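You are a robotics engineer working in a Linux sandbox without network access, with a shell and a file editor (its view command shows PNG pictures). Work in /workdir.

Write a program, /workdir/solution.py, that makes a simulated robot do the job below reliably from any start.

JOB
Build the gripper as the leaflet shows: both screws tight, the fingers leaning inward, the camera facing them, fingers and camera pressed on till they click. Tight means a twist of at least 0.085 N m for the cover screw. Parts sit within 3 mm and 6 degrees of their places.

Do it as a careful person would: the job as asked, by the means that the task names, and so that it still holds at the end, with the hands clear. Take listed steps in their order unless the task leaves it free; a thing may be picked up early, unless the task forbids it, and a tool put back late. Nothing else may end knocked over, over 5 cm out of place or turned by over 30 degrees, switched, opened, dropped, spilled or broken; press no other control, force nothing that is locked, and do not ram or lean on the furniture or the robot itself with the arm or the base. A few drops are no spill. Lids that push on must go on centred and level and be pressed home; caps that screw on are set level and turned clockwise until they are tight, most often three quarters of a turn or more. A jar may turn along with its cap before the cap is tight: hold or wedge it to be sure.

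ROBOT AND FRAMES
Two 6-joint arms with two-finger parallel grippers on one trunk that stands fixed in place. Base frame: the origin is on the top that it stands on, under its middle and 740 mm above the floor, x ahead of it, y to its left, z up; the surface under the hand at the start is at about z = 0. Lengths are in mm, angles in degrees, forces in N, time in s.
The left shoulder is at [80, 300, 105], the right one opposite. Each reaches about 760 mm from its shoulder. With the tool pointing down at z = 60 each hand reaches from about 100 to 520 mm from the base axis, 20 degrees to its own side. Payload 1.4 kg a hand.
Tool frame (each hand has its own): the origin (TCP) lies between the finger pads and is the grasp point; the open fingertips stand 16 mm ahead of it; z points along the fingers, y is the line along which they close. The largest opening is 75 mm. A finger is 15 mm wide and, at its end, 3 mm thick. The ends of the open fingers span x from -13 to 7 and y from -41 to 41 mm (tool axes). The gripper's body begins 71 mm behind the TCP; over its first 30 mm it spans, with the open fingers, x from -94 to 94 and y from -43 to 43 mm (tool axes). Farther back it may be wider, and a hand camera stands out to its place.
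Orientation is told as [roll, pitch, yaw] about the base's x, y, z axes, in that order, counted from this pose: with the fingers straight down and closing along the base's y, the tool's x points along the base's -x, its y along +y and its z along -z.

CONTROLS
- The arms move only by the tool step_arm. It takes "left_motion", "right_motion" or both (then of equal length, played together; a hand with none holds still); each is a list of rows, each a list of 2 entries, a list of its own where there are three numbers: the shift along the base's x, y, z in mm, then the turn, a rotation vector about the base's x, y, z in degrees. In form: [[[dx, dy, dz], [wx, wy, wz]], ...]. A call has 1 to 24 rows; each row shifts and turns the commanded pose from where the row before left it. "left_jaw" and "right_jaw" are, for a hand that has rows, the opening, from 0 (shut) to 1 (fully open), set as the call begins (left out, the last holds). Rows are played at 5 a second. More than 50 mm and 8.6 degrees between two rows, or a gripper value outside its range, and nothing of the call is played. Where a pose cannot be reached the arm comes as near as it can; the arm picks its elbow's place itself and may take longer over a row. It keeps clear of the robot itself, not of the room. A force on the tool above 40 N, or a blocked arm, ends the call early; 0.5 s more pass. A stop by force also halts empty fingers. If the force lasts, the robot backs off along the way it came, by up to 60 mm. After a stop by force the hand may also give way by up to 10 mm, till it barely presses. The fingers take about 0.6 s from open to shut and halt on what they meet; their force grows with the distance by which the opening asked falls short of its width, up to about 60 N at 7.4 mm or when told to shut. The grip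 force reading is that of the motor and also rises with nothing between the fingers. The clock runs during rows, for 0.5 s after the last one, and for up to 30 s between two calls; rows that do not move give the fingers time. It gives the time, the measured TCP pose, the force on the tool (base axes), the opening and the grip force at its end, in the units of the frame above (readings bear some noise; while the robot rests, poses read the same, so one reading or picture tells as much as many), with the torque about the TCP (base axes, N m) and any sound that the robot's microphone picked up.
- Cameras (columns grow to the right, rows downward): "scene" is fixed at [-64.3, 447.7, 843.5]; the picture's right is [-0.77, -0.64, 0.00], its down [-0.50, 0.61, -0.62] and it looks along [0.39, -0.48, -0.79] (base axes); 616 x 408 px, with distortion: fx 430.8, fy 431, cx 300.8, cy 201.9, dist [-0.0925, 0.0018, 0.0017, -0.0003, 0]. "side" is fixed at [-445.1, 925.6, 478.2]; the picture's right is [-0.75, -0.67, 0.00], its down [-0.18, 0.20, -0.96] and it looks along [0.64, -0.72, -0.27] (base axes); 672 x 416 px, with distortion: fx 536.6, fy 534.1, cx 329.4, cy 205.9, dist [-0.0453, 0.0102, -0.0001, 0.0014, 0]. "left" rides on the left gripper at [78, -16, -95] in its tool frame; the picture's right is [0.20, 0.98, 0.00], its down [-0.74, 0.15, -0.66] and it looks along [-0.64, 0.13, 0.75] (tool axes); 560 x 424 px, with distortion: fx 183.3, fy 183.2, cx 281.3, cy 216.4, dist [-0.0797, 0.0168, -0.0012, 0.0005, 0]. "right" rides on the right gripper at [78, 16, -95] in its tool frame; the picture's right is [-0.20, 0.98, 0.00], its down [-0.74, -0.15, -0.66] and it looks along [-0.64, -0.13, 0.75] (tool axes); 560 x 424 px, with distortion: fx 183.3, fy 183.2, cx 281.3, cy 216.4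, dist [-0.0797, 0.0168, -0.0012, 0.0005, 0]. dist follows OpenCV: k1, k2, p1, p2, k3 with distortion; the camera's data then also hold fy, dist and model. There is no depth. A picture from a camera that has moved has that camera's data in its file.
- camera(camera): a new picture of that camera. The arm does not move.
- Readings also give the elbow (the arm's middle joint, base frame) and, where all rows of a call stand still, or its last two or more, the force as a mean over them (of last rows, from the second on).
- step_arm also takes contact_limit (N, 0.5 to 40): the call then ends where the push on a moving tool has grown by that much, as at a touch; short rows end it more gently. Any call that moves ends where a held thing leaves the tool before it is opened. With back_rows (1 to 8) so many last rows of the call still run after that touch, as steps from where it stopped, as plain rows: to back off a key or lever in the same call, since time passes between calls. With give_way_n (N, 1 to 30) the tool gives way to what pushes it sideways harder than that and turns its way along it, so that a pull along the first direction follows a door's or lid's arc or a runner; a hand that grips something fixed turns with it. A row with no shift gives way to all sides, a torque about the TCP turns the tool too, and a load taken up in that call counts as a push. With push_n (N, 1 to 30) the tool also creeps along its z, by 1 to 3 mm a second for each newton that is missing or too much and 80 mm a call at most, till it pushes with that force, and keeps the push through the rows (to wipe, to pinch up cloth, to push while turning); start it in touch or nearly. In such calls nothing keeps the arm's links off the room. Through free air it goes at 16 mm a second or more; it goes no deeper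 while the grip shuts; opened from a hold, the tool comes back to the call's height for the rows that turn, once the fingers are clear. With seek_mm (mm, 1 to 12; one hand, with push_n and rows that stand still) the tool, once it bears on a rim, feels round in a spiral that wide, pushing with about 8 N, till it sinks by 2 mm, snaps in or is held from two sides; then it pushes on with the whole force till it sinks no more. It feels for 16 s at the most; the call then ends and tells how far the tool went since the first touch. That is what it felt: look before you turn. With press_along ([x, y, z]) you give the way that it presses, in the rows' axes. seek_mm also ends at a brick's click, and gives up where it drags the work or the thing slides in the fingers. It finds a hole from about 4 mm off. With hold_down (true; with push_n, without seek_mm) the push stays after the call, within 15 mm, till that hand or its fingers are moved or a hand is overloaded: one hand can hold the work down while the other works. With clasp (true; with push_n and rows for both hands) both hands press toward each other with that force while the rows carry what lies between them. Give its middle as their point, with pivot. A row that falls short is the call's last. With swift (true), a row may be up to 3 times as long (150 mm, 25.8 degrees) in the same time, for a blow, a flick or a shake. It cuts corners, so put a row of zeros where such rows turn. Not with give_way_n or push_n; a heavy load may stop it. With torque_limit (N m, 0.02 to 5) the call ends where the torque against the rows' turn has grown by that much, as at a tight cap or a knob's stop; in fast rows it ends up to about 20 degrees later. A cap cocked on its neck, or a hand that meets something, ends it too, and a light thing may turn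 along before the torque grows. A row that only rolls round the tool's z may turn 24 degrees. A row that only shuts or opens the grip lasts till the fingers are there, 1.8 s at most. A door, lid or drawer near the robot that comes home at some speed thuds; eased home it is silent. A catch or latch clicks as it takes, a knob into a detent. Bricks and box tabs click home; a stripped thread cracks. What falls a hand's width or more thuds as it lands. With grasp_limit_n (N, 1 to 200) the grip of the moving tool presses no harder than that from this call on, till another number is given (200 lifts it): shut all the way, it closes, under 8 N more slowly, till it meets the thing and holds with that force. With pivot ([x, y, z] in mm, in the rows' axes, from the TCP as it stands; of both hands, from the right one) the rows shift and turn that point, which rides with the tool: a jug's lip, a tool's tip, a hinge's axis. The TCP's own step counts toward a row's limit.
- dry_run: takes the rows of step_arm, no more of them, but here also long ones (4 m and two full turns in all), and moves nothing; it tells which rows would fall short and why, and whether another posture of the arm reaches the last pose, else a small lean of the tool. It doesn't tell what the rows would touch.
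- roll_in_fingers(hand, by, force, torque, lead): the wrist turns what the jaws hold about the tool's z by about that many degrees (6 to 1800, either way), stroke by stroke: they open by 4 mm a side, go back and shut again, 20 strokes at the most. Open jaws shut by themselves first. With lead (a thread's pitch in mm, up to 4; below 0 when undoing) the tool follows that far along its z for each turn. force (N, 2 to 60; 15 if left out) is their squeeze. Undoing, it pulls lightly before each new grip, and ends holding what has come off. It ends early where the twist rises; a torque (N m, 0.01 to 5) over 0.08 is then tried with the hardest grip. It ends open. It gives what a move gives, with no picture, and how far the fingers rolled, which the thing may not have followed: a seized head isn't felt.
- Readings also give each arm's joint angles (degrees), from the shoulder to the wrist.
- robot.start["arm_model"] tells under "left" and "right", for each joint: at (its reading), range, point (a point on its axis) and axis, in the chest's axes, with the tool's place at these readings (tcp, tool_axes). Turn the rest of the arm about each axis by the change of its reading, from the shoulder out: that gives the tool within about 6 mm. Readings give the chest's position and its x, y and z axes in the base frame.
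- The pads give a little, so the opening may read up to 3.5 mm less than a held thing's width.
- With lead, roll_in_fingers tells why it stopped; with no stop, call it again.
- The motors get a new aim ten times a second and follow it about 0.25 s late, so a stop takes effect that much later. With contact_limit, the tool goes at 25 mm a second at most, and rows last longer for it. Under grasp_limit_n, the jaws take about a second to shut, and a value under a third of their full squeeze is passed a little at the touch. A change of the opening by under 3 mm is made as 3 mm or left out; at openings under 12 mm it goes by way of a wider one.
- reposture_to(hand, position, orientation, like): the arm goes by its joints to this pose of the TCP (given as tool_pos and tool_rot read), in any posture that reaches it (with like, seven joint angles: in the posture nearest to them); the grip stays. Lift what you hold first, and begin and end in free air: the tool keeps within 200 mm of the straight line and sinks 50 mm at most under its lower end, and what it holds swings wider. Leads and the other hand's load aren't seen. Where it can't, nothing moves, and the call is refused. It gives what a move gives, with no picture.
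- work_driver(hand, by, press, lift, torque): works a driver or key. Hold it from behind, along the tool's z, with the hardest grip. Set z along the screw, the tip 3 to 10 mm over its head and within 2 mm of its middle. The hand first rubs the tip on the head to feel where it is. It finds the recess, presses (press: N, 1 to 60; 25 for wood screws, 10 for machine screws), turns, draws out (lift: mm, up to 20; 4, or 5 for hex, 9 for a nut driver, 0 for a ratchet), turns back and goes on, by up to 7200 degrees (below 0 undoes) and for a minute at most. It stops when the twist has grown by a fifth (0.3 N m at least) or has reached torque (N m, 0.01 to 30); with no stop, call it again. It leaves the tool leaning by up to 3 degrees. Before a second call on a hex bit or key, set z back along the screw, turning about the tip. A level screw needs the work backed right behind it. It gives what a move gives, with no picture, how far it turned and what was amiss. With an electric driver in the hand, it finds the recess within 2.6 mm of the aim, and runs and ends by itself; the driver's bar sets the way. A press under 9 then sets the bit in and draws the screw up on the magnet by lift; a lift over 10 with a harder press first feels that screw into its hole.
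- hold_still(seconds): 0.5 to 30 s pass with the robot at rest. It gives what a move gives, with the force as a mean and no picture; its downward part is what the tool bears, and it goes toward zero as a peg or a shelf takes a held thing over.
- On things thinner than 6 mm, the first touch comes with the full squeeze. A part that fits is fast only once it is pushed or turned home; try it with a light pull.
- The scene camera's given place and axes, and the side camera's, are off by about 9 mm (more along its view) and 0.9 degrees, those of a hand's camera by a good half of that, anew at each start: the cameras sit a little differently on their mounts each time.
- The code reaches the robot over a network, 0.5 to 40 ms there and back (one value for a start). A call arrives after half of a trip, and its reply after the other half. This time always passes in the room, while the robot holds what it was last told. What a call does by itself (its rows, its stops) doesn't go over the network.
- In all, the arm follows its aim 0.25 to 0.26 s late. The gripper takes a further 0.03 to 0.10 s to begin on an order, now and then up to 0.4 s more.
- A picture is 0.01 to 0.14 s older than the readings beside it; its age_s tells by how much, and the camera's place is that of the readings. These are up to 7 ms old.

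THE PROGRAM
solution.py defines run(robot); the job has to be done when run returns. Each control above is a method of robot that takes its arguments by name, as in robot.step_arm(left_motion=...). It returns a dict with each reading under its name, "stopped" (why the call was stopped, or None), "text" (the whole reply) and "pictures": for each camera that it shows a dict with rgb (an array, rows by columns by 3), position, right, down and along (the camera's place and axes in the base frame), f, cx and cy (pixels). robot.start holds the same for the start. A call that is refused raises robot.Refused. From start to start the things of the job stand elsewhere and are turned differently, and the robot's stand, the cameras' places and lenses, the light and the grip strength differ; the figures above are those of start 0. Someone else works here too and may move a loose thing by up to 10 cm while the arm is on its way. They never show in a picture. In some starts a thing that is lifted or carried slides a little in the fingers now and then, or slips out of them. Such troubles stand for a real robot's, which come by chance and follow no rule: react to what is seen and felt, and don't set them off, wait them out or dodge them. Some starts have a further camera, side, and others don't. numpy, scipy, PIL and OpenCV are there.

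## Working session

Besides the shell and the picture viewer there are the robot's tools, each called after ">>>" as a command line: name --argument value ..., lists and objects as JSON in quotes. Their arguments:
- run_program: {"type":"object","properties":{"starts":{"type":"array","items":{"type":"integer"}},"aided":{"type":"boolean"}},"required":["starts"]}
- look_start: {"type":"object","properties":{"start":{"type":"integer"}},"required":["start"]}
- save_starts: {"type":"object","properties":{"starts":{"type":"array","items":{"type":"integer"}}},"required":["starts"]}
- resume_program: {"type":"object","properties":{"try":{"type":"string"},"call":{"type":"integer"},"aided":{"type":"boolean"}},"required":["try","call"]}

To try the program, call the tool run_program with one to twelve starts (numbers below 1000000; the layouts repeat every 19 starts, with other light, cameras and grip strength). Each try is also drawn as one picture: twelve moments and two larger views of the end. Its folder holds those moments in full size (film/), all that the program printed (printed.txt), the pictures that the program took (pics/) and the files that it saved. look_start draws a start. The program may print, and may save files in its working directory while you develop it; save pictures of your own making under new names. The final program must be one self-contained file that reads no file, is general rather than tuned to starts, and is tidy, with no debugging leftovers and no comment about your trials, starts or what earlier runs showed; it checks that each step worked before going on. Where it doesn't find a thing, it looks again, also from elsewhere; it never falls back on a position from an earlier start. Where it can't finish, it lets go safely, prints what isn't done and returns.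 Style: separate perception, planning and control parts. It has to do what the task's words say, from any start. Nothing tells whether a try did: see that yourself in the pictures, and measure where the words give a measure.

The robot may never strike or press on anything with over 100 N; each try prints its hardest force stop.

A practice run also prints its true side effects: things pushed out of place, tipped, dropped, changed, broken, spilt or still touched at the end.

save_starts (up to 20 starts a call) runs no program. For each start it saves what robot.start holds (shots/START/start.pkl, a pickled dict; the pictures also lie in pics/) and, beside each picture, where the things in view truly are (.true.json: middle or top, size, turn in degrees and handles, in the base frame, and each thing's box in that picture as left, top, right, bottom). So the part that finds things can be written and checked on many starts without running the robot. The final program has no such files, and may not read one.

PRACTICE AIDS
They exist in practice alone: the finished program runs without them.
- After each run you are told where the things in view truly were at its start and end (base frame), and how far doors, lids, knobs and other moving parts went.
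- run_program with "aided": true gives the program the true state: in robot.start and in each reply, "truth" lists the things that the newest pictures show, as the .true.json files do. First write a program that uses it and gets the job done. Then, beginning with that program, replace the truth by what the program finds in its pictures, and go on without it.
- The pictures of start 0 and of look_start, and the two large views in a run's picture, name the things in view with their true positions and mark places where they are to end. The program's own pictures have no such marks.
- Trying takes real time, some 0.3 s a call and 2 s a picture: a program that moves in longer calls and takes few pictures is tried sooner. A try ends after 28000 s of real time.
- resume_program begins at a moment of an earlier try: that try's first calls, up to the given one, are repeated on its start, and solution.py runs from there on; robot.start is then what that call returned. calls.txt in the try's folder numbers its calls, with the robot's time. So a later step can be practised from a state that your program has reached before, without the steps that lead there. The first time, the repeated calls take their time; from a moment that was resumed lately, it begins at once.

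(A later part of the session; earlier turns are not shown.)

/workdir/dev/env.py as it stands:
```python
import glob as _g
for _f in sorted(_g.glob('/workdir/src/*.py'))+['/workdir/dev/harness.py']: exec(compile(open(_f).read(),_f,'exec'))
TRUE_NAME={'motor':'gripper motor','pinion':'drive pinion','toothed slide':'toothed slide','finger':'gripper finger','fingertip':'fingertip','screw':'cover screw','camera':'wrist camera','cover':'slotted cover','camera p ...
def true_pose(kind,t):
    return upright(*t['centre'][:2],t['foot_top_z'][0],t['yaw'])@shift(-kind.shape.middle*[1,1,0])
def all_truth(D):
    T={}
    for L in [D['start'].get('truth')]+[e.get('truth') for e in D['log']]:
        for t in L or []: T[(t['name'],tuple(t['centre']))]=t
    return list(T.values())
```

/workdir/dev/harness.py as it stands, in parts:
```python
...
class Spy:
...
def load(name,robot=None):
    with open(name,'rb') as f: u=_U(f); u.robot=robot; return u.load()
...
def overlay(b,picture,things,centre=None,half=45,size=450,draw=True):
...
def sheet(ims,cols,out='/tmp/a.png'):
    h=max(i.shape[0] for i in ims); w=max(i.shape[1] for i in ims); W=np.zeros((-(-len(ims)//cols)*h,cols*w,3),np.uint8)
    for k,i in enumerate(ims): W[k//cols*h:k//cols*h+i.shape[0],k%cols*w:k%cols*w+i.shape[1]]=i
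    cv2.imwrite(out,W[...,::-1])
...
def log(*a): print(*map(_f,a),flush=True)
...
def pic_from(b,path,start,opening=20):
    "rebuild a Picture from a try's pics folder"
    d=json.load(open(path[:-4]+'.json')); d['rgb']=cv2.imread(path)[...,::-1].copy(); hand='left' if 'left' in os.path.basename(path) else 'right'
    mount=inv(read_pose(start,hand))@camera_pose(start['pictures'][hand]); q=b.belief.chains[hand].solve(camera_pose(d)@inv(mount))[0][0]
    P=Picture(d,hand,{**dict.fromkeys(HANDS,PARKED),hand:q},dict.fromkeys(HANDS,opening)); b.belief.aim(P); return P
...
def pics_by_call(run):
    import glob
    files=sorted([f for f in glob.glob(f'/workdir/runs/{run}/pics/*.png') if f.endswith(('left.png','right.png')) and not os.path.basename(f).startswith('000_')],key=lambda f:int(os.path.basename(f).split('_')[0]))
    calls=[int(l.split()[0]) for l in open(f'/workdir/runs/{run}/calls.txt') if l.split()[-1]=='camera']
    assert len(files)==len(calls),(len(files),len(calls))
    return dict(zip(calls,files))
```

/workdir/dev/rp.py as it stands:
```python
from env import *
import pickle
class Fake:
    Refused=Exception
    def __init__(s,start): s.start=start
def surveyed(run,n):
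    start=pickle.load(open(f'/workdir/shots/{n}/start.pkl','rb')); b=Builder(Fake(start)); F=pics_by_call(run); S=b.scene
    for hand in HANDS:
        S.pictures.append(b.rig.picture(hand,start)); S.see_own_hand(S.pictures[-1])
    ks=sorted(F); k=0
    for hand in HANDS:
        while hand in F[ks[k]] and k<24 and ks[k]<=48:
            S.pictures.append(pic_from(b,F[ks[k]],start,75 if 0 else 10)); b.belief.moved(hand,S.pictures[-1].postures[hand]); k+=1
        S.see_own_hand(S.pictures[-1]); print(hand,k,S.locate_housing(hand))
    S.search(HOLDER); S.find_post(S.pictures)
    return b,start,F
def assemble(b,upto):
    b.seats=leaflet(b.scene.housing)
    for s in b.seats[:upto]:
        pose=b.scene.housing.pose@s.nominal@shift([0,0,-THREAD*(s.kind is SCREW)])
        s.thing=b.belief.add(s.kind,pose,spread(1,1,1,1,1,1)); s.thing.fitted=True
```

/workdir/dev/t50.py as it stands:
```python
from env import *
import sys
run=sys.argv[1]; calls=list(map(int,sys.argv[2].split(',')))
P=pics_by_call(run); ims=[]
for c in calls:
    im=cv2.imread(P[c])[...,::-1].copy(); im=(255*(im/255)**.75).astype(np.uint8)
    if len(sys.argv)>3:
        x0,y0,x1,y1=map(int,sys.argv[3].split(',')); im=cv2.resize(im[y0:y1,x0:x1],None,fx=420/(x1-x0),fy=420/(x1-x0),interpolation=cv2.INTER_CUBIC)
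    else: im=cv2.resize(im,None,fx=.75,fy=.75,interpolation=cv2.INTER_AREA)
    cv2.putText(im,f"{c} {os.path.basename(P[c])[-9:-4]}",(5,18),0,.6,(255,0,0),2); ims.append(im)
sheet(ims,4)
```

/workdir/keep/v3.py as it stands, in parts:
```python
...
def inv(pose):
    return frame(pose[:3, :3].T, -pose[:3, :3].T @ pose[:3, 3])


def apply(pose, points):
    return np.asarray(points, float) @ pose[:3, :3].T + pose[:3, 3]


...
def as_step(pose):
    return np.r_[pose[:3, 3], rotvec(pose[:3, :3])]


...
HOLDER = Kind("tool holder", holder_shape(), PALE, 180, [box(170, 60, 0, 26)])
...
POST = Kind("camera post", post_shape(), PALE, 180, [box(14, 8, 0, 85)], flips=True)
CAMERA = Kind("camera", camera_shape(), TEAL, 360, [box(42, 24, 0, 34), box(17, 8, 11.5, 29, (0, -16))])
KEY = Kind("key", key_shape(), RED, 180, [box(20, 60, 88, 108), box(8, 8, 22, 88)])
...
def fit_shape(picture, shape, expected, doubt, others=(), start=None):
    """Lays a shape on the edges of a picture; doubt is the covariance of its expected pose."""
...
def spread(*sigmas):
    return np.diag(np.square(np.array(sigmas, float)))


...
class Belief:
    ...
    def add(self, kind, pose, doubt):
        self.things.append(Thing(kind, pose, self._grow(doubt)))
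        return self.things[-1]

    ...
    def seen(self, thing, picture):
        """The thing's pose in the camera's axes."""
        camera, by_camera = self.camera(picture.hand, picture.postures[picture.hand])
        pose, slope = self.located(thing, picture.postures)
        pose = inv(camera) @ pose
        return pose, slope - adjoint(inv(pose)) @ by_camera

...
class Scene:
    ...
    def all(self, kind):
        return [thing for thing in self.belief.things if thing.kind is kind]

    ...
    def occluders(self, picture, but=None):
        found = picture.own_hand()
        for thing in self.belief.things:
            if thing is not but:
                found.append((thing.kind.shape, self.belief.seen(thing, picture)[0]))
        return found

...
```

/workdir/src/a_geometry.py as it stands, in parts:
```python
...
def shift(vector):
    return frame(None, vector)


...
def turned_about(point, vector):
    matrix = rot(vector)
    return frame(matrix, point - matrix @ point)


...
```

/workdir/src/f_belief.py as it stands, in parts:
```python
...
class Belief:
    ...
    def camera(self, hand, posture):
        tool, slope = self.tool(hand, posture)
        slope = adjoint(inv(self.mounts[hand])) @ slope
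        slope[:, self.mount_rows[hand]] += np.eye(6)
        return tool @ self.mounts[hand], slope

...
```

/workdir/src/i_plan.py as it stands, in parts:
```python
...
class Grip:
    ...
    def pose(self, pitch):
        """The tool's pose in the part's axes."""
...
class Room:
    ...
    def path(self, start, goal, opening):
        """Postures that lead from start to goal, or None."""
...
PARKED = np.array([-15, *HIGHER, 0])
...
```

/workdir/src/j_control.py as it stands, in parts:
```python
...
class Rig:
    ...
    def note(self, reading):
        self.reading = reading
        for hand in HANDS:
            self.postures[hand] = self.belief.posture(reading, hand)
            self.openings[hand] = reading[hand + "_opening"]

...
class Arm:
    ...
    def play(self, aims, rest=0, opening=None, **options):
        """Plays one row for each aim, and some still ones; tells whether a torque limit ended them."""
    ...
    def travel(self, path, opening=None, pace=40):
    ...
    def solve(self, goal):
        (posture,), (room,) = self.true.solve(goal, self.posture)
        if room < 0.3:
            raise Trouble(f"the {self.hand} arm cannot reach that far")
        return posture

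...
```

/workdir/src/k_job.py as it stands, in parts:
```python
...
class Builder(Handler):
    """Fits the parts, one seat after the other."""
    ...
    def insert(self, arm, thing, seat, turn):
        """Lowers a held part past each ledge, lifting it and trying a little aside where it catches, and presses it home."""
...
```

```bash
cd /workdir; cat > solution.py <<'E'
import sys; sys.path.insert(0,'/workdir/dev')
from env import *
def run(robot):
    b=Builder(Spy(robot)); L,R=b.arms['left'],b.arms['right']
    for arm in (L,R):
        arm.travel([arm.solve(shift([-48, 0, 56]) @ turned_about(arm.pose[:3, 3], [0, -8, 0]) @ arm.pose)], 10); arm.travel([PARKED])
    def show(tag):
        r=b.rig.reading; log(tag,np.array(r['left_tool_pos']),'q',L.posture,'aim-q',L.aim-L.posture,'sag',L.sag,'raw',np.array(r['left_joint angles']),'F',np.array(r['left_contact_force']))
        p=b.rig.robot.camera(camera='left'); cv2.imwrite(tag+'.png',p['pictures']['left']['rgb'][...,::-1])
        log([(t['name'],t['centre'],t['tilt']) for t in p.get('truth',[]) if t['name'] in('tool holder','camera post')])
    for tag,j1 in (('free',48),('post',33.47),('again',33.47)):
        L.travel([np.array([j1,53.5,30.35,62.31,63.13,-37.95])],17); show(tag+'0')
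        L.play([],5); show(tag+'1')
        if tag=='free':
            b.rig.note(b.rig.robot.hold_still(seconds=1.5)); show(tag+'2')
        L.travel([L.posture+[0,-6,0,0,0,0],PARKED]); log('parked',L.sag)
E
```

```text
(no output)
```

>>> run_program --starts '[202]' --aided true

```text
start 202: the program ran to its end; ended at 42 s after 22 calls; force stops 0; side effects: none; picture: runs/048_start202/film.png
truly, at the start (base frame, mm): gripper motor middle [378.0, -10.0, 19.0], turned 89.0 degrees; drive pinion middle [364.0, 330.0, 5.0], turned -142.0 degrees; toothed slide middle [395.0, 425.0, 14.0], turned -76.0 degrees; toothed slide middle [489.0, 354.0, 14.0], turned 177.0 degrees; slotted cover middle [280.0, 207.0, 8.0], turned 33.0 degrees; fingertip middle [260.0, -165.0, 12.0], turned -112.0 degrees; fingertip middle [500.0, -178.0, 12.0], turned -168.0 degrees; camera post middle [514.0, -49.0, 47.0], turned -80.0 degrees; cover screw middle [235.0, -22.0, 9.0], turned -128.0 degrees; cover screw middle [253.0, -67.0, 9.0], turned -9.0 degrees; gripper finger middle [432.0, 233.0, 30.0], turned -44.0 degrees; gripper finger middle [407.0, -240.0, 30.0], turned 180.0 degrees; wrist camera middle [390.0, -126.0, 17.0], turned -130.0 degrees; t-handle hex key middle [522.0, -95.0, 57.0], turned -80.0 degrees; filament spool middle [665.0, -350.0, 31.0], turned -71.0 degrees; tool holder middle [512.0, -34.0, 13.0], turned -80.0 degrees
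truly, at the end (base frame, mm): gripper motor middle [378.0, -10.0, 19.0], turned 89.0 degrees; drive pinion middle [364.0, 330.0, 5.0], turned -142.0 degrees; toothed slide middle [395.0, 425.0, 14.0], turned -76.0 degrees; toothed slide middle [489.0, 354.0, 14.0], turned 177.0 degrees; slotted cover middle [280.0, 207.0, 8.0], turned 33.0 degrees; fingertip middle [260.0, -165.0, 12.0], turned -112.0 degrees; fingertip middle [500.0, -178.0, 12.0], turned -168.0 degrees; camera post middle [513.0, -52.0, 47.0], turned -81.0 degrees; cover screw middle [235.0, -22.0, 9.0], turned -128.0 degrees; cover screw middle [253.0, -67.0, 9.0], turned -9.0 degrees; gripper finger middle [432.0, 233.0, 30.0], turned -44.0 degrees; gripper finger middle [407.0, -240.0, 30.0], turned 180.0 degrees; wrist camera middle [390.0, -126.0, 17.0], turned -130.0 degrees; t-handle hex key middle [523.0, -99.0, 57.0], turned -81.0 degrees; filament spool middle [665.0, -350.0, 31.0], turned -71.0 degrees; tool holder middle [512.0, -38.0, 13.0], turned -81.0 degrees
free0 [404.30 -161.90 131.80] q [48.26 53.74 30.53 61.55 63.32 -37.64] aim-q [0.02 0.01 -0.34 0.14 -0.53 -0.28] sag [-0.18 -0.33 -0.02 0.41 -0.24 -0.06] raw [48.30 53.80 0.00 30.50 61.60 63.40 -37.60] F [-1.70 1.50 -0.90]
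((camera post,(514.00,-49.00,47.00),0),(tool holder,(512.00,-34.00,13.00),0))
free1 [404.20 -161.90 131.70] q [48.27 53.67 30.69 61.46 63.33 -37.63] aim-q [0.01 0.08 -0.50 0.23 -0.53 -0.29] sag [-0.18 -0.33 -0.02 0.41 -0.24 -0.06] raw [48.30 53.80 0.00 30.50 61.60 63.40 -37.60] F [-2.00 3.40 -0.60]
((camera post,(514.00,-49.00,47.00),0),(tool holder,(512.00,-34.00,13.00),0))
free2 [404.30 -162.00 131.90] q [48.29 53.61 30.78 61.35 63.42 -37.58] aim-q [-0.01 0.15 -0.59 0.33 -0.62 -0.34] sag [-0.18 -0.33 -0.02 0.41 -0.24 -0.06] raw [48.30 53.80 0.00 30.40 61.60 63.40 -37.60] F [-1.70 2.20 -2.00]
((camera post,(514.00,-49.00,47.00),0),(tool holder,(512.00,-34.00,13.00),0))
parked [0.09 0.23 -0.11 -0.17 -0.14 -0.09]
post0 [514.20 -60.20 135.60] q [33.34 54.18 29.25 61.43 63.01 -38.04] aim-q [0.42 -0.11 0.67 0.44 -0.30 -0.22] sag [0.22 -0.45 0.98 0.70 -0.02 0.00] raw [33.30 54.30 0.00 29.00 61.50 63.00 -38.10] F [-4.10 2.70 -1.80]
((camera post,(515.00,-54.00,47.00),2),(tool holder,(512.00,-38.00,13.00),0))
post1 [510.70 -58.20 131.70] q [33.37 54.02 29.99 62.04 63.03 -38.03] aim-q [0.39 0.06 -0.07 -0.18 -0.32 -0.23] sag [0.22 -0.45 0.98 0.70 -0.02 0.00] raw [33.40 54.40 0.00 29.30 62.50 63.00 -38.10] F [-2.30 1.50 -2.10]
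((camera post,(515.00,-52.00,47.00),0),(tool holder,(512.00,-38.00,13.00),0))
parked [-0.21 -0.06 -0.02 -0.28 -0.23 -0.13]
again0 [511.70 -59.40 135.20] q [33.39 52.64 32.25 60.04 62.97 -37.82] aim-q [0.08 1.15 -2.24 1.72 -0.35 -0.48] sag [-0.12 0.80 -1.91 1.98 -0.08 -0.26] raw [33.40 52.90 0.00 31.70 60.40 63.00 -37.80] F [-2.90 2.30 -1.70]
((camera post,(513.00,-52.00,47.00),3),(tool holder,(512.00,-38.00,13.00),0))
again1 [510.60 -58.30 134.00] q [33.34 52.76 32.10 60.57 62.91 -37.88] aim-q [0.12 1.03 -2.09 1.18 -0.29 -0.42] sag [-0.12 0.80 -1.91 1.98 -0.08 -0.26] raw [33.40 53.10 0.00 31.50 60.90 63.00 -37.80] F [-3.80 1.80 -1.70]
((camera post,(513.00,-52.00,47.00),3),(tool holder,(512.00,-38.00,13.00),0))
parked [-0.10 0.09 -0.39 -0.04 -0.11 0.26]
```

```bash
cd /workdir; cp keep/v3.py solution.py; cat > dev/t62.py <<'E'
from rp import *
start=pickle.load(open('/workdir/shots/202/start.pkl','rb')); b=Builder(Fake(start)); F=pics_by_call('048_start202')
b.scene,b.seats=load('/tmp/s202.pkl'); b.belief=b.rig.belief=b.scene.belief; S=b.scene; B=b.belief; t=S.all(POST)[0]; H=S.housing
K=S.all(KEY)[0]; Ho=S.all(HOLDER)[0]
log(B.errors['left'])
cam=B.add(CAMERA,true_pose(CAMERA,dict(centre=[390,-126,17],yaw=-130,foot_top_z=[0,34],size=[42,32,34],tilt=0)),spread(1,1,1,1,1,1))
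ims=[]
for k in sorted(F):
    P=pic_from(b,F[k],start,17)
    ims.append(overlay(b,P,[cam,t,Ho,K],centre=apply(B.arm('left').pose(P.postures['left']),[30,0,20]),half=130,size=420))
    e,sl=B.seen(Ho,P)
    fs=[fit_shape(P,HOLDER.shape,e,spread(6,6,6,2,2,2)+sl@B.cov@sl.T,S.occluders(P,Ho),e@shift([x,0,z])) for x in (-20,-10,0,10) for z in (-15,0,15)]
    for f in sorted(filter(None,fs),key=lambda f:-f.quality)[:1]: log(k,f.quality,as_step(inv(e)@f.pose))
sheet(ims,4)
E
python dev/t62.py
```

```text
[-0.35 0.83 -1.30 6.82 -0.91 -2.40 -0.03 -0.00 -0.00 -0.00 0.01 0.00 23.31 0.39 -9.34 0.43 -0.79 0.00]
6 1.42 [-7.50 -4.52 5.77 -0.49 0.71 0.10]
8 1.42 [-6.73 -3.90 4.21 -0.37 0.43 0.15]
10 1.44 [-6.70 -3.76 4.63 -0.40 0.15 0.34]
14 1.15 [-12.84 -23.62 3.59 -2.60 3.37 -0.33]
16 1.41 [-11.60 -8.28 7.41 0.09 0.69 -0.21]
19 1.33 [5.09 -15.84 26.70 -0.96 3.18 -0.18]
21 1.43 [-10.04 -6.50 6.15 0.09 0.72 -0.17]
```

View /tmp/a.png

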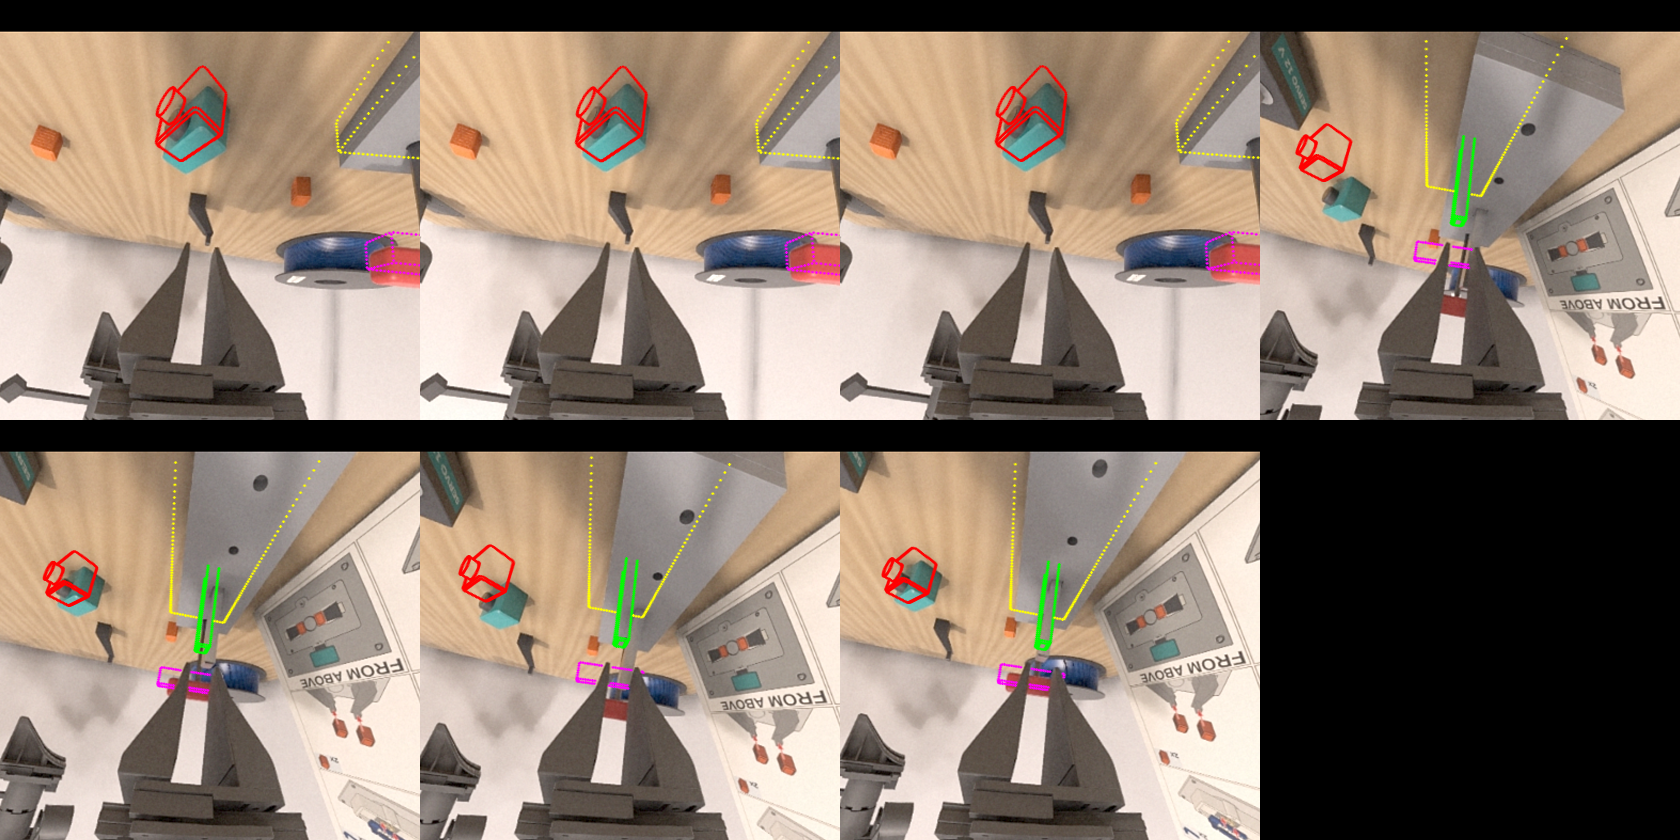

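```bash
cd /workdir; ls runs/044*/ runs/044*/pics | head -40; grep -h -A12 "^camera post [0-9]" runs/04[0-4]_start*/log.txt | grep -E "^camera post|^left|^lifted" | cut -c1-170 | head -70
```

```text
runs/044_start1/:
calls.txt
ck_camera.pkl
ck_camerapost.pkl
ck_centreslides.pkl
ck_cover.pkl
ck_firstfinger.pkl
ck_firstfingertip.pkl
ck_firstscrew.pkl
ck_firstslide.pkl
ck_motor.pkl
ck_pinion.pkl
ck_secondfinger.pkl
ck_secondfingertip.pkl
ck_secondscrew.pkl
ck_secondslide.pkl
ck_stock.pkl
ck_survey.pkl
ck_tightenfirstscrew.pkl
ck_tightensecondscrew.pkl
film
film.png
log.txt
ov0.png
ov1.png
ov2.png
ov3.png
ov4.png
pics
printed.txt
solution.py

runs/044_start1/pics:
000_left.json
000_left.png
000_right.json
000_right.png
000_scene.json
000_scene.png
000_side.json
camera post 0.31 right G(90,w14,lip0) 0.97 [-0.00 0.00 1.00] None ([230.00 0.00],[0.00 0.00 1.00])
lifted [0.27 1.26 0.00 0.19 -0.15 -0.01] (0.85) 12.90 T[-0.8 1.1 0.0 y1 t1/0]
camera post 0.90 left G(0,w8,lip0) 0.90 [-0.00 0.00 1.00] 0 False
lifted [0.24 0.07 -0.57 0.02 -0.06 0.04] (0.70) 7.00 T[0.1 0.6 0.0 y-1 t0/0]
left (0.75,0.66) [-0.03 -0.07 0.10 -0.02 0.02 0.65] T[0.3 -0.3 0.2 y-1 t0/0]
lifted [-1.14 0.04 -0.62 -0.07 0.11 0.02] (0.69) 30.90 T[-2.3 0.6 -0.8 y-1 t1/0]
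camera post 0.26 right G(90,w14,lip0) 0.97 [-0.00 0.00 1.00] None ([230.00 0.00],[0.00 0.00 1.00])
lifted [0.23 0.68 0.64 0.13 -0.11 0.00] (0.94) 13.00 T[-1.7 0.9 -0.2 y1 t0/0]
camera post 0.90 left G(0,w8,lip0) 0.90 [-0.00 0.00 1.00] 0 False
lifted [-0.05 -0.07 -0.34 -0.02 0.43 0.00] (0.90) 7.00 T[0.6 0.6 -1.2 y-0 t0/0]
left (0.82,0.84) [-0.19 0.04 -0.04 0.05 -0.09 -0.37] T[-0.2 -0.7 0.3 y0 t0/0]
lifted [-0.07 0.05 -0.40 0.01 -0.15 -0.02] (0.81) 31.10 T[-1.2 -1.5 -0.1 y-1 t1/0]
camera post 0.60 right G(90,w14,lip0) 0.90 [-0.00 -0.00 1.00] 0 False
lifted [0.02 0.41 -0.52 0.05 -0.02 -0.03] (0.85) 13.00 T[-0.2 0.5 -0.0 y1 t0/0]
left (None,0.68) [-0.07 0.43 2.01 -0.44 -0.02 -0.32] T[-0.6 -0.4 -1.8 y1 t0/0]
lifted [-0.16 -0.63 0.71 0.14 -0.00 -0.04] (0.83) 41.10 T[1.5 0.2 -0.8 y0 t1/0]
camera post 0.90 right G(180,w8,lip0) 0.90 [-0.00 -0.00 1.00] 0 False
lifted [-0.74 0.00 0.64 -0.00 0.12 -0.00] (None) 7.00 T[-1.4 -0.0 -1.0 y-0 t0/0]
left (0.79,0.73) [0.03 0.06 0.07 -0.08 0.04 -0.50] T[-0.8 -0.8 0.2 y0 t0/0]
camera post 0.50 left G(0,w8,lip0) 0.50 [0.00 0.00 1.00] 0 False
camera post: the left arm cannot reach that far
camera post 0.54 right G(30,w14.018289445406172,lip0) 0.54 [-0.00 -0.00 1.00] None ([229.96 -0.08],[-0.00 -0.00 1.00])
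lifted [-0.54 -0.32 0.65 -0.01 0.01 0.00] (None) 7.10 T[-1.3 0.1 -0.2 y30 t1/0]
camera post 0.90 left G(-90,w14,lip0) 0.90 [0.00 0.00 1.00] 1 False
lifted [-0.08 0.72 -1.16 0.01 0.06 -0.00] (0.75) 13.30 T[-0.8 -0.0 0.5 y-3 t1/0]
left (None,0.87) [-0.22 0.04 0.23 0.07 -0.25 0.49] T[-0.6 -0.7 0.0 y-3 t0/0]
camera post 0.78 left G(0,w8,lip0) 0.78 [0.00 0.00 1.00] 0 False
lifted [-1.50 0.15 1.40 0.01 0.09 -0.02] (0.79) 6.80 T[-1.0 2.3 -1.3 y-0 t0/0]
left (None,0.80) [0.03 -0.13 0.17 0.02 -0.02 0.28] T[0.5 -0.2 0.1 y-0 t0/0]
camera post 0.78 right G(90,w14,lip0) 0.90 [0.00 -0.00 1.00] 0 False
lifted [0.02 -0.61 -0.33 -0.29 -0.00 -0.01] (0.69) 13.00 T[-0.4 0.0 -1.0 y-0 t0/0]
left (None,0.70) [0.00 0.06 0.55 -0.06 0.11 -0.28] T[-0.8 -0.1 -0.3 y0 t0/0]
camera post 0.78 right G(90,w14,lip0) 0.78 [-0.00 0.00 1.00] 0 False
lifted [-0.05 0.23 0.53 -0.38 0.01 -0.02] (0.75) 13.00 T[-2.3 0.8 -0.8 y2 t0/1]
left (None,0.65) [0.31 0.07 0.25 -0.03 0.19 -0.09] T[-0.6 0.6 0.0 y1 t0/0]
camera post 0.68 left G(0,w8,lip0) 0.68 [-0.00 0.00 1.00] 0 False
lifted [0.43 0.17 -3.53 0.04 -0.04 -0.02] (0.65) 7.00 T[-1.5 0.5 1.5 y1 t0/0]
left (None,0.78) [0.09 0.10 -0.54 -0.05 0.03 -0.10] T[0.8 -1.2 0.8 y0 t0/0]
camera post 0.78 right G(90,w14,lip0) 0.78 [-0.00 0.00 1.00] 0 False
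lifted [0.35 -0.00 0.25 2.13 -0.52 -3.39] (0.88) 13.20 T[0.6 -0.7 -2.0 y5 t0/2]
camera post 0.84 left G(-90,w14,lip0) 0.90 [-0.00 -0.00 1.00] 1 False
lifted [0.02 0.03 -0.25 0.12 0.01 0.01] (0.87) 13.20 T[-0.6 -1.1 -0.8 y-3 t0/0]
left (None,0.88) [-0.15 -0.22 -0.67 0.31 -0.21 0.56] T[0.1 -0.8 0.9 y-1 t0/0]
camera post 0.90 right G(90,w14,lip0) 0.90 [-0.00 0.00 1.00] 0 False
lifted [-0.05 -0.83 0.37 -0.12 0.03 -0.05] (0.81) 12.90 T[-1.3 0.6 -0.8 y0 t0/0]
left (None,0.78) [-0.10 0.20 1.11 -0.23 -0.00 -0.65] T[-1.0 0.1 -0.8 y1 t0/0]
lifted [-1.78 -0.13 -2.28 -0.05 0.39 0.09] (0.66) 31.00 T[-1.1 1.2 -0.3 y-1 t0/0]
camera post 0.90 right G(90,w14,lip0) 0.90 [-0.00 0.00 1.00] 0 False
lifted [-0.04 0.09 0.18 -0.10 0.03 -0.02] (0.75) 12.90 T[-1.6 2.1 -0.7 y1 t0/0]
camera post 0.78 right G(180,w8,lip0) 0.78 [-0.00 -0.00 1.00] 0 False
lifted [0.10 -0.05 0.22 -0.04 0.11 0.01] (0.90) 7.00 T[-0.9 1.5 -0.9 y0 t1/0]
left (None,0.89) [0.08 0.21 -0.21 -0.16 0.07 0.35] T[-0.7 -0.3 0.5 y-0 t0/0]
```

```bash
cd /workdir; sed -n '1000,1075p' runs/045_start202/calls.txt | awk '{printf "%s:%s:%s ",$1,$2,substr($4,1,3)}'; cat > solution.py <<'E'
import cv2
def run(robot):
    for c in ('scene','left','right'):
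        r=robot.camera(camera=c); cv2.imwrite(c+'.png',r['pictures'][c]['rgb'][...,::-1])
        print(c,[t for t in r.get('truth',[]) if t['name'] in('camera post','wrist camera')])
    print(r.get('left_opening'),r.get('right_opening'))
E
python dev/t50.py 045_start202 941,946,954,956,958,967,971,973,975,981,1000,$(awk '$4=="camera" && $1>1000 {print $1}' runs/045_start202/calls.txt | sed -n 14p)
```

```text
1000:1671.0:cam 1001:1674.0:ste 1002:1674.7:ste 1003:1675.4:ste 1004:1675.4:cam 1005:1678.3:ste 1006:1679.0:ste 1007:1679.8:ste 1008:1679.8:cam 1009:1682.7:ste 1010:1683.4:ste 1011:1684.1:ste 1012:1684.8:ste 1013:1684.9:cam 1014:1687.8:ste 1015:1688.5:ste 1016:1689.2:ste 1017:1689.9:ste 1018:1689.9:cam 1019:1692.8:ste 1020:1693.6:ste 1021:1694.3:ste 1022:1695.0:ste 1023:1695.0:cam 1024:1697.9:ste 1025:1698.6:ste 1026:1699.4:ste 1027:1700.1:ste 1028:1700.1:cam 1029:1703.0:ste 1030:1704.3:ste 1031:1704.3:cam 1032:1707.2:ste 1033:1707.9:ste 1034:1708.8:ste 1035:1708.8:cam 1036:1711.8:ste 1037:1712.5:ste 1038:1712.5:cam 1039:1715.4:ste 1040:1716.7:ste 1041:1717.5:ste 1042:1718.3:ste 1043:1718.3:cam 1044:1721.2:ste 1045:1721.9:ste 1046:1722.6:ste 1047:1723.3:ste 1048:1724.1:ste 1049:1724.8:ste 1050:1724.8:cam 1051:1727.7:ste 1052:1728.4:ste 1053:1728.4:cam 1054:1731.3:ste 1055:1732.3:ste 1056:1734.4:ste 1057:1736.5:ste 1058:1742.2:ste 1059:1744.2:ste 1060:1744.2:cam 1061:1745.6:ste 1062:1746.3:ste 1063:1748.9:ste 1064:1749.8:ste 1065:1751.1:ste 1066:1753.2:ste 1067:1753.2:cam 1068:1759.0:ste 1069:1760.3:ste 1070:1760.3:cam 1071:1765.8:ste 1072:1767.7:ste 1073:1767.7:cam 1074:1772.6:ste 1075:1772.6:cam 
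```

View /tmp/a.png

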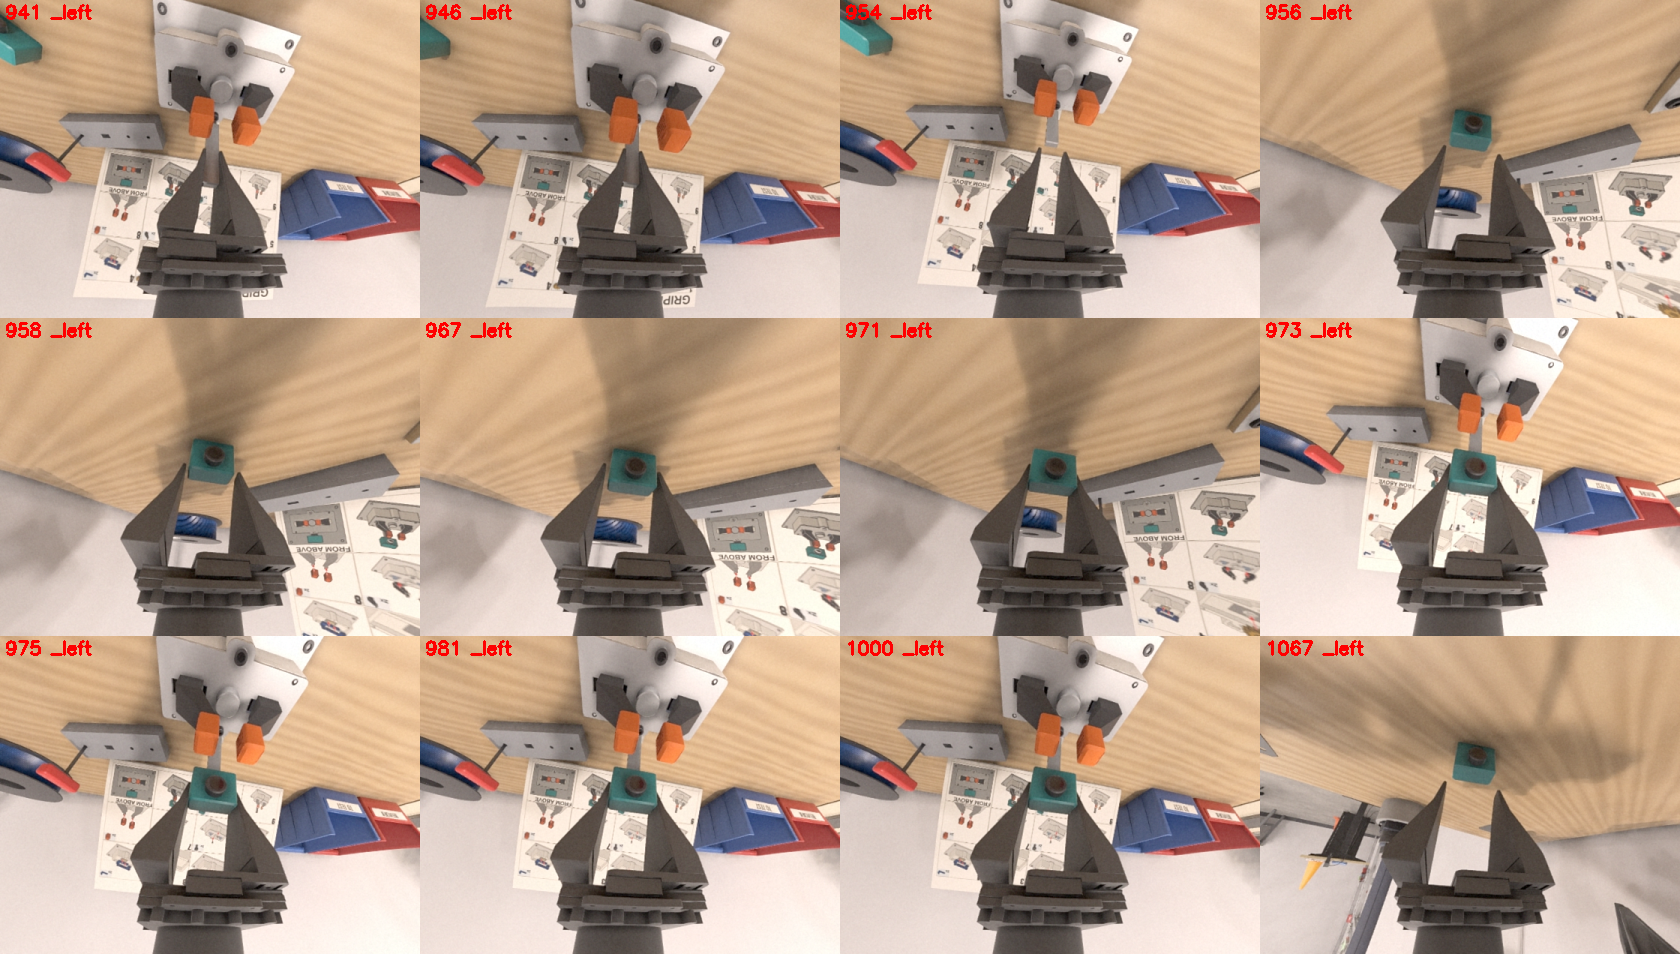

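>>> resume_program --try "045_start202" --call 954 --aided true

```text
start 202: the program ran to its end; ended at 1623 s after 3 calls; force stops 0; side effects: none; picture: runs/049_start202/film.png
truly, at the start (base frame, mm): gripper motor middle [378.0, -10.0, 19.0], turned 89.0 degrees; drive pinion middle [364.0, 330.0, 5.0], turned -142.0 degrees; toothed slide middle [395.0, 425.0, 14.0], turned -76.0 degrees; toothed slide middle [489.0, 354.0, 14.0], turned 177.0 degrees; slotted cover middle [280.0, 207.0, 8.0], turned 33.0 degrees; fingertip middle [260.0, -165.0, 12.0], turned -112.0 degrees; fingertip middle [500.0, -178.0, 12.0], turned -168.0 degrees; camera post middle [514.0, -49.0, 47.0], turned -80.0 degrees; cover screw middle [235.0, -22.0, 9.0], turned -128.0 degrees; cover screw middle [253.0, -67.0, 9.0], turned -9.0 degrees; gripper finger middle [432.0, 233.0, 30.0], turned -44.0 degrees; gripper finger middle [407.0, -240.0, 30.0], turned 180.0 degrees; wrist camera middle [390.0, -126.0, 17.0], turned -130.0 degrees; t-handle hex key middle [522.0, -95.0, 57.0], turned -80.0 degrees; filament spool middle [665.0, -350.0, 31.0], turned -71.0 degrees; tool holder middle [512.0, -34.0, 13.0], turned -80.0 degrees
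truly, at the end (base frame, mm): toothed slide middle [388.0, 132.0, 66.0], turned 90.0 degrees; slotted cover middle [380.0, 120.0, 71.0], turned -90.0 degrees; fingertip middle [380.0, 105.0, 125.0], turned -89.0 degrees; fingertip middle [381.0, 136.0, 125.0], turned -90.0 degrees; camera post middle [433.0, 120.0, 75.0], turned 89.0 degrees; cover screw middle [412.0, 120.0, 64.0], turned 96.0 degrees; cover screw middle [348.0, 120.0, 64.0], turned -133.0 degrees; gripper finger middle [380.0, 93.0, 98.0], turned -90.0 degrees; gripper finger middle [380.0, 148.0, 98.0], turned 90.0 degrees; wrist camera middle [390.0, -126.0, 17.0], turned -130.0 degrees; tool holder middle [513.0, -44.0, 13.0], turned -81.0 degrees; leaflet middle [669.0, 120.0, 133.0], turned -90.0 degrees; t-handle hex key middle [523.0, -105.0, 57.0], turned -81.0 degrees; filament spool middle [665.0, -350.0, 31.0], turned -71.0 degrees; parts bin middle [655.0, 470.0, 63.0], turned -90.0 degrees
scene [{'name': 'camera post', 'centre': [433.0, 120.0, 75.0], 'size': [14.0, 8.0, 85.0], 'yaw': 89.0, 'tilt': 180, 'foot_top_z': [32.0, 117.0]}, {'name': 'wrist camera', 'centre': [390.0, -126.0, 17.0], 'size': [42.0, 32.0, 34.0], 'yaw': -130.0, 'tilt': 0, 'foot_top_z': [0.0, 34.0]}]
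left [{'name': 'camera post', 'centre': [433.0, 120.0, 75.0], 'size': [14.0, 8.0, 85.0], 'yaw': 89.0, 'tilt': 180, 'foot_top_z': [32.0, 117.0]}, {'name': 'wrist camera', 'centre': [390.0, -126.0, 17.0], 'size': [42.0, 32.0, 34.0], 'yaw': -130.0, 'tilt': 0, 'foot_top_z': [0.0, 34.0]}]
right [{'name': 'camera post', 'centre': [433.0, 120.0, 75.0], 'size': [14.0, 8.0, 85.0], 'yaw': 89.0, 'tilt': 180, 'foot_top_z': [32.0, 117.0]}, {'name': 'wrist camera', 'centre': [390.0, -126.0, 17.0], 'size': [42.0, 32.0, 34.0], 'yaw': -130.0, 'tilt': 0, 'foot_top_z': [0.0, 34.0]}]
None None
```

```bash
cd /workdir; cp keep/v3.py solution.py; cp -r src keep/src_v3; python - <<'E'
import glob,re,collections
D=collections.defaultdict(list)
for f in sorted(glob.glob('runs/04[0-4]_start*/log.txt')):
    cur=None
    for l in open(f):
        m=re.match(r'(motor|pinion|\w+ slide|cover|\w+ screw|\w+ finger|\w+ fingertip|camera post|camera) [\d.]+ (left|right)',l)
        if m: cur=m.group(1).replace('first ','').replace('second ','')
        if l.startswith('relaxed'): D[cur].append(float(l.split('[')[1].split(']')[0].split()[2]))
for k,v in D.items(): print(k,sorted(v))
E
grep -h SLID runs/04[0-4]_start*/log.txt; cat dev/sub.py; cat dev/t56.py; cat dev/batch2.py | head -40
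```

```text
motor [12.23, 12.4, 12.41, 13.02, 13.09, 13.26, 13.56, 13.6, 13.74, 13.87, 13.92, 14.58, 14.64, 15.12]
pinion [-1.71, -0.8, -0.05, 0.05, 0.09, 0.43, 0.47, 0.5, 0.64, 0.66, 0.92, 0.93, 0.99, 1.86]
slide [-0.94, -0.87, -0.78, -0.52, -0.5, -0.44, -0.37, -0.35, -0.34, -0.21, -0.13, -0.12, -0.07, -0.05, -0.03, -0.01, 0.09, 0.19, 0.2, 0.35, 0.41, 0.41, 0.43, 0.45, 0.48, 0.5, 0.52, 0.65]
cover [-0.43, -0.07, -0.01, 0.12, 0.14, 0.15, 0.18, 0.2, 0.22, 0.34, 0.45, 0.51, 0.56, 1.04]
screw [-1.23, -0.93, -0.55, -0.52, -0.3, -0.26, -0.25, -0.22, -0.21, -0.2, -0.13, -0.07, -0.05, -0.04, -0.01, 0.04, 0.15, 0.23, 0.31, 0.44, 0.49, 0.65, 0.75, 0.8, 1.6, 1.67, 1.79, 2.67]
finger [-1.37, -1.33, -1.03, -0.9, -0.89, -0.69, -0.45, -0.42, -0.35, -0.34, -0.26, -0.25, -0.24, -0.22, -0.15, -0.1, -0.06, 0.12, 0.12, 0.19, 0.22, 0.27, 0.31, 0.38, 0.76, 2.07]
fingertip [-1.98, -1.51, -1.28, -0.85, -0.8, -0.69, -0.61, -0.59, -0.51, -0.35, -0.3, -0.28, -0.2, -0.17, -0.06, -0.05, -0.03, 0.04, 0.1, 0.22, 0.34, 0.4, 0.44, 0.55, 0.7, 0.87, 5.6]
camera post [-3.71, -0.4, -0.39, -0.34, -0.07, -0.01, 0.24, 0.25, 0.28, 0.51, 1.07, 1.24, 1.25]
camera [-1.95, -0.98, -0.42, -0.16, -0.01, 0.06, 0.24, 0.24, 0.34, 0.55, 0.63, 1.37, 1.67]
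SLID 0.97 1.28 [-2.82 -0.11 2.39 0.37 1.85 -0.63]
SLID 1.17 1.35 [1.68 -0.28 0.72 -2.21 -10.13 -0.28]
SLID 1.12 1.27 [0.05 -0.28 -3.26 2.79 9.95 -1.29]
SLID 1.02 1.19 [2.24 -0.06 -1.87 -0.10 -0.99 -0.14]
SLID 0.96 1.15 [0.06 0.24 -4.74 3.17 14.87 -1.55]
SLID 0.88 1.09 [1.99 -0.07 -0.08 -0.70 -10.80 0.35]
SLID 0.93 1.17 [-0.27 -0.13 -2.43 0.88 12.45 -0.86]
SLID 0.97 1.17 [3.42 -0.06 -0.81 -0.39 -13.25 0.91]
SLID 1.15 1.34 [-1.87 0.23 2.57 -1.77 -2.00 -0.54]
SLID 0.83 1.12 [-0.68 0.11 1.06 0.10 -2.82 0.47]
SLID 1.11 1.27 [-1.58 0.43 2.00 -0.88 -1.60 -0.66]
SLID 0.91 1.29 [2.46 -0.07 0.02 -0.13 -10.59 0.07]
SLID 0.97 1.12 [-0.74 0.03 -0.69 0.31 0.90 2.22]
SLID 1.00 1.17 [-0.49 0.15 0.53 -0.04 -1.24 -0.30]
SLID 0.98 1.21 [0.06 0.09 1.00 -0.00 -2.44 -0.03]
SLID 1.03 1.21 [-1.63 -0.08 -2.68 1.01 15.58 0.25]
SLID 0.93 1.20 [2.09 -0.07 -0.11 0.15 -8.32 -0.26]
SLID 0.85 1.08 [-2.98 -0.25 4.25 -0.37 -0.39 -0.25]
SLID 0.84 1.33 [0.84 -0.14 0.09 0.22 7.30 1.26]
SLID 0.60 1.27 [-1.74 -0.05 -4.00 -0.56 -1.44 1.18]
SLID 1.01 1.19 [-0.21 0.11 0.74 -0.29 -1.15 -0.72]
SLID 0.76 1.37 [0.72 -0.04 1.64 -0.00 0.03 -0.39]
SLID 0.88 1.22 [0.23 -0.16 1.82 0.30 1.97 0.27]
SLID 0.88 1.26 [-1.96 -0.23 -0.97 -1.60 7.51 5.71]
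SLID 0.97 1.18 [1.84 -0.86 -1.14 -4.80 -2.92 -5.50]
SLID 0.83 1.11 [-1.22 0.01 2.34 -0.50 4.58 -0.37]
SLID 0.98 1.14 [-0.24 0.05 1.71 -0.37 1.02 -0.31]
SLID 0.70 1.17 [5.51 0.43 4.60 8.33 3.70 -4.55]
SLID 1.19 1.35 [-0.15 -0.25 0.06 1.01 1.53 0.90]
SLID 0.56 1.27 [0.10 0.20 4.68 1.83 3.02 0.46]
SLID 0.74 1.29 [0.51 0.01 6.20 -0.30 1.39 0.28]
SLID 1.16 1.36 [-1.60 0.22 1.84 -0.49 -1.48 -0.26]
SLID 0.99 1.16 [0.16 0.00 -0.12 0.34 -1.58 0.64]
SLID 1.16 1.34 [2.57 1.07 -4.60 2.46 -2.17 2.83]
SLID 0.70 1.35 [-1.77 -0.11 -0.17 -1.30 0.70 -0.01]
SLID 0.82 1.18 [-0.05 -0.26 2.40 0.90 2.91 0.91]
SLID 1.15 1.33 [-1.73 -0.29 2.43 1.10 -1.46 0.58]
SLID 1.02 1.21 [0.23 -0.19 -0.67 -2.33 10.78 1.04]
SLID 0.89 1.23 [-2.71 -0.33 -7.27 -2.07 11.10 0.28]
SLID 0.96 1.12 [-2.83 0.01 1.50 -0.30 7.18 0.46]
SLID 1.00 1.25 [1.54 -0.22 1.02 -0.09 -10.01 -2.38]
SLID 0.90 1.14 [-1.88 -0.04 -1.95 0.05 18.23 2.69]
SLID 1.00 1.17 [2.69 -0.06 1.07 -0.19 -14.38 -1.68]
SLID 0.85 1.28 [-2.15 0.08 -1.03 0.26 -0.27 -0.19]
SLID 0.99 1.30 [1.65 0.17 -0.98 0.09 -0.41 0.21]
SLID 0.79 1.18 [1.76 -0.10 -0.82 0.56 -0.91 -1.37]
SLID 1.06 1.26 [2.40 -0.15 -4.31 0.53 2.19 -0.02]
SLID 1.23 1.38 [-1.23 -0.25 2.66 1.12 -11.82 0.37]
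SLID 0.89 1.39 [1.21 0.06 0.21 0.36 -1.56 -0.14]
def sub(f,a,b):
    f='/workdir/src/'+f; t=open(f).read(); assert t.count(a)==1,(f,a,t.count(a)); open(f,'w').write(t.replace(a,b))
def between(f,a,z,b):
    "replace from a up to (not including) z; z=None: to the end"
    f='/workdir/src/'+f; t=open(f).read(); assert t.count(a)==1,(f,a,t.count(a)); i=t.index(a); j=len(t) if z is None else t.index(z,i+len(a)); open(f,'w').write(t[:i]+b+t[j:])
from rp import *
b,start,F=surveyed('045_start205',205); assemble(b,11); save((b.scene,b.seats),'/tmp/s205.pkl')
S=b.scene; B=b.belief; t=S.all(POST)[0]; H=S.housing
ims=[]
def see(k,op,*things):
    P=pic_from(b,F[k],start,op); fs=[S.follow(x,P) for x in things]; return P,[f and (f.agreement,f.score) for f in fs]
def tilt(P): return rotvec(P[:3,:3]@upright(0,0,0,yaw_of(P))[:3,:3].T)[:2]
B.loosen(t,level_spread(POST,t.pose,2,2,0,0,0,3))
for k,op in ((735,28),(738,28),(741,28),(747,28)):
    P,fs=see(k,op,H,t); log(k,fs,t.middle,yaw_of(t.pose),tilt(t.pose),np.sqrt(np.diag(B.cov[t.rows,t.rows]))); ims.append(overlay(b,P,[t],half=60))
B.hand_over(t,'right',P.postures)
holds=[h for h in holds_of(GRIPS[POST]) if h.hand=='right']; hold=min(holds,key=lambda h:norm(as_step(h.pose@t.pose))); log(hold.grip,hold.grip.base[2,3],as_step(hold.pose@t.pose))
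B.clamp(t,hold); log(as_step(hold.pose@t.pose),np.sqrt(np.diag(B.cov[t.rows,t.rows])))
for k in (751,753,760,766,769,772,777,783,791,799,807,815,823,827,835,843,848,870,877):
    P,fs=see(k,13,*([H,t] if k>751 else [t])); R=inv(H.pose@shift([0,53,52]))@B.located(t,P.postures)[0]
    log(k,fs,as_step(hold.pose@t.pose),'foot',R[:3,3],tilt(R),np.sqrt(np.diag(B.cov[t.rows,t.rows]))); 
    if k in (751,753,766,827,835,877): ims.append(overlay(b,P,[t,H],half=60))
sheet(ims[-8:],4)
from batch import *
BL['base']=(6,[8,8,8,1,1,1])
for run in sys.argv[1:]:
    D=pickle.load(open(f'/tmp/meas_{run}.pkl','rb')); print(run)
    pl=(.1,.04,.04,.08,.08,.08)
    solve(D,['off','base'],pl,True)
    for extra in(['give'],['gain'],['back'],['tool'],['link'],['back','give']): solve(D,['off','base']+extra,pl,False)
    solve(D,['off','base','back','give'],pl,True)
```

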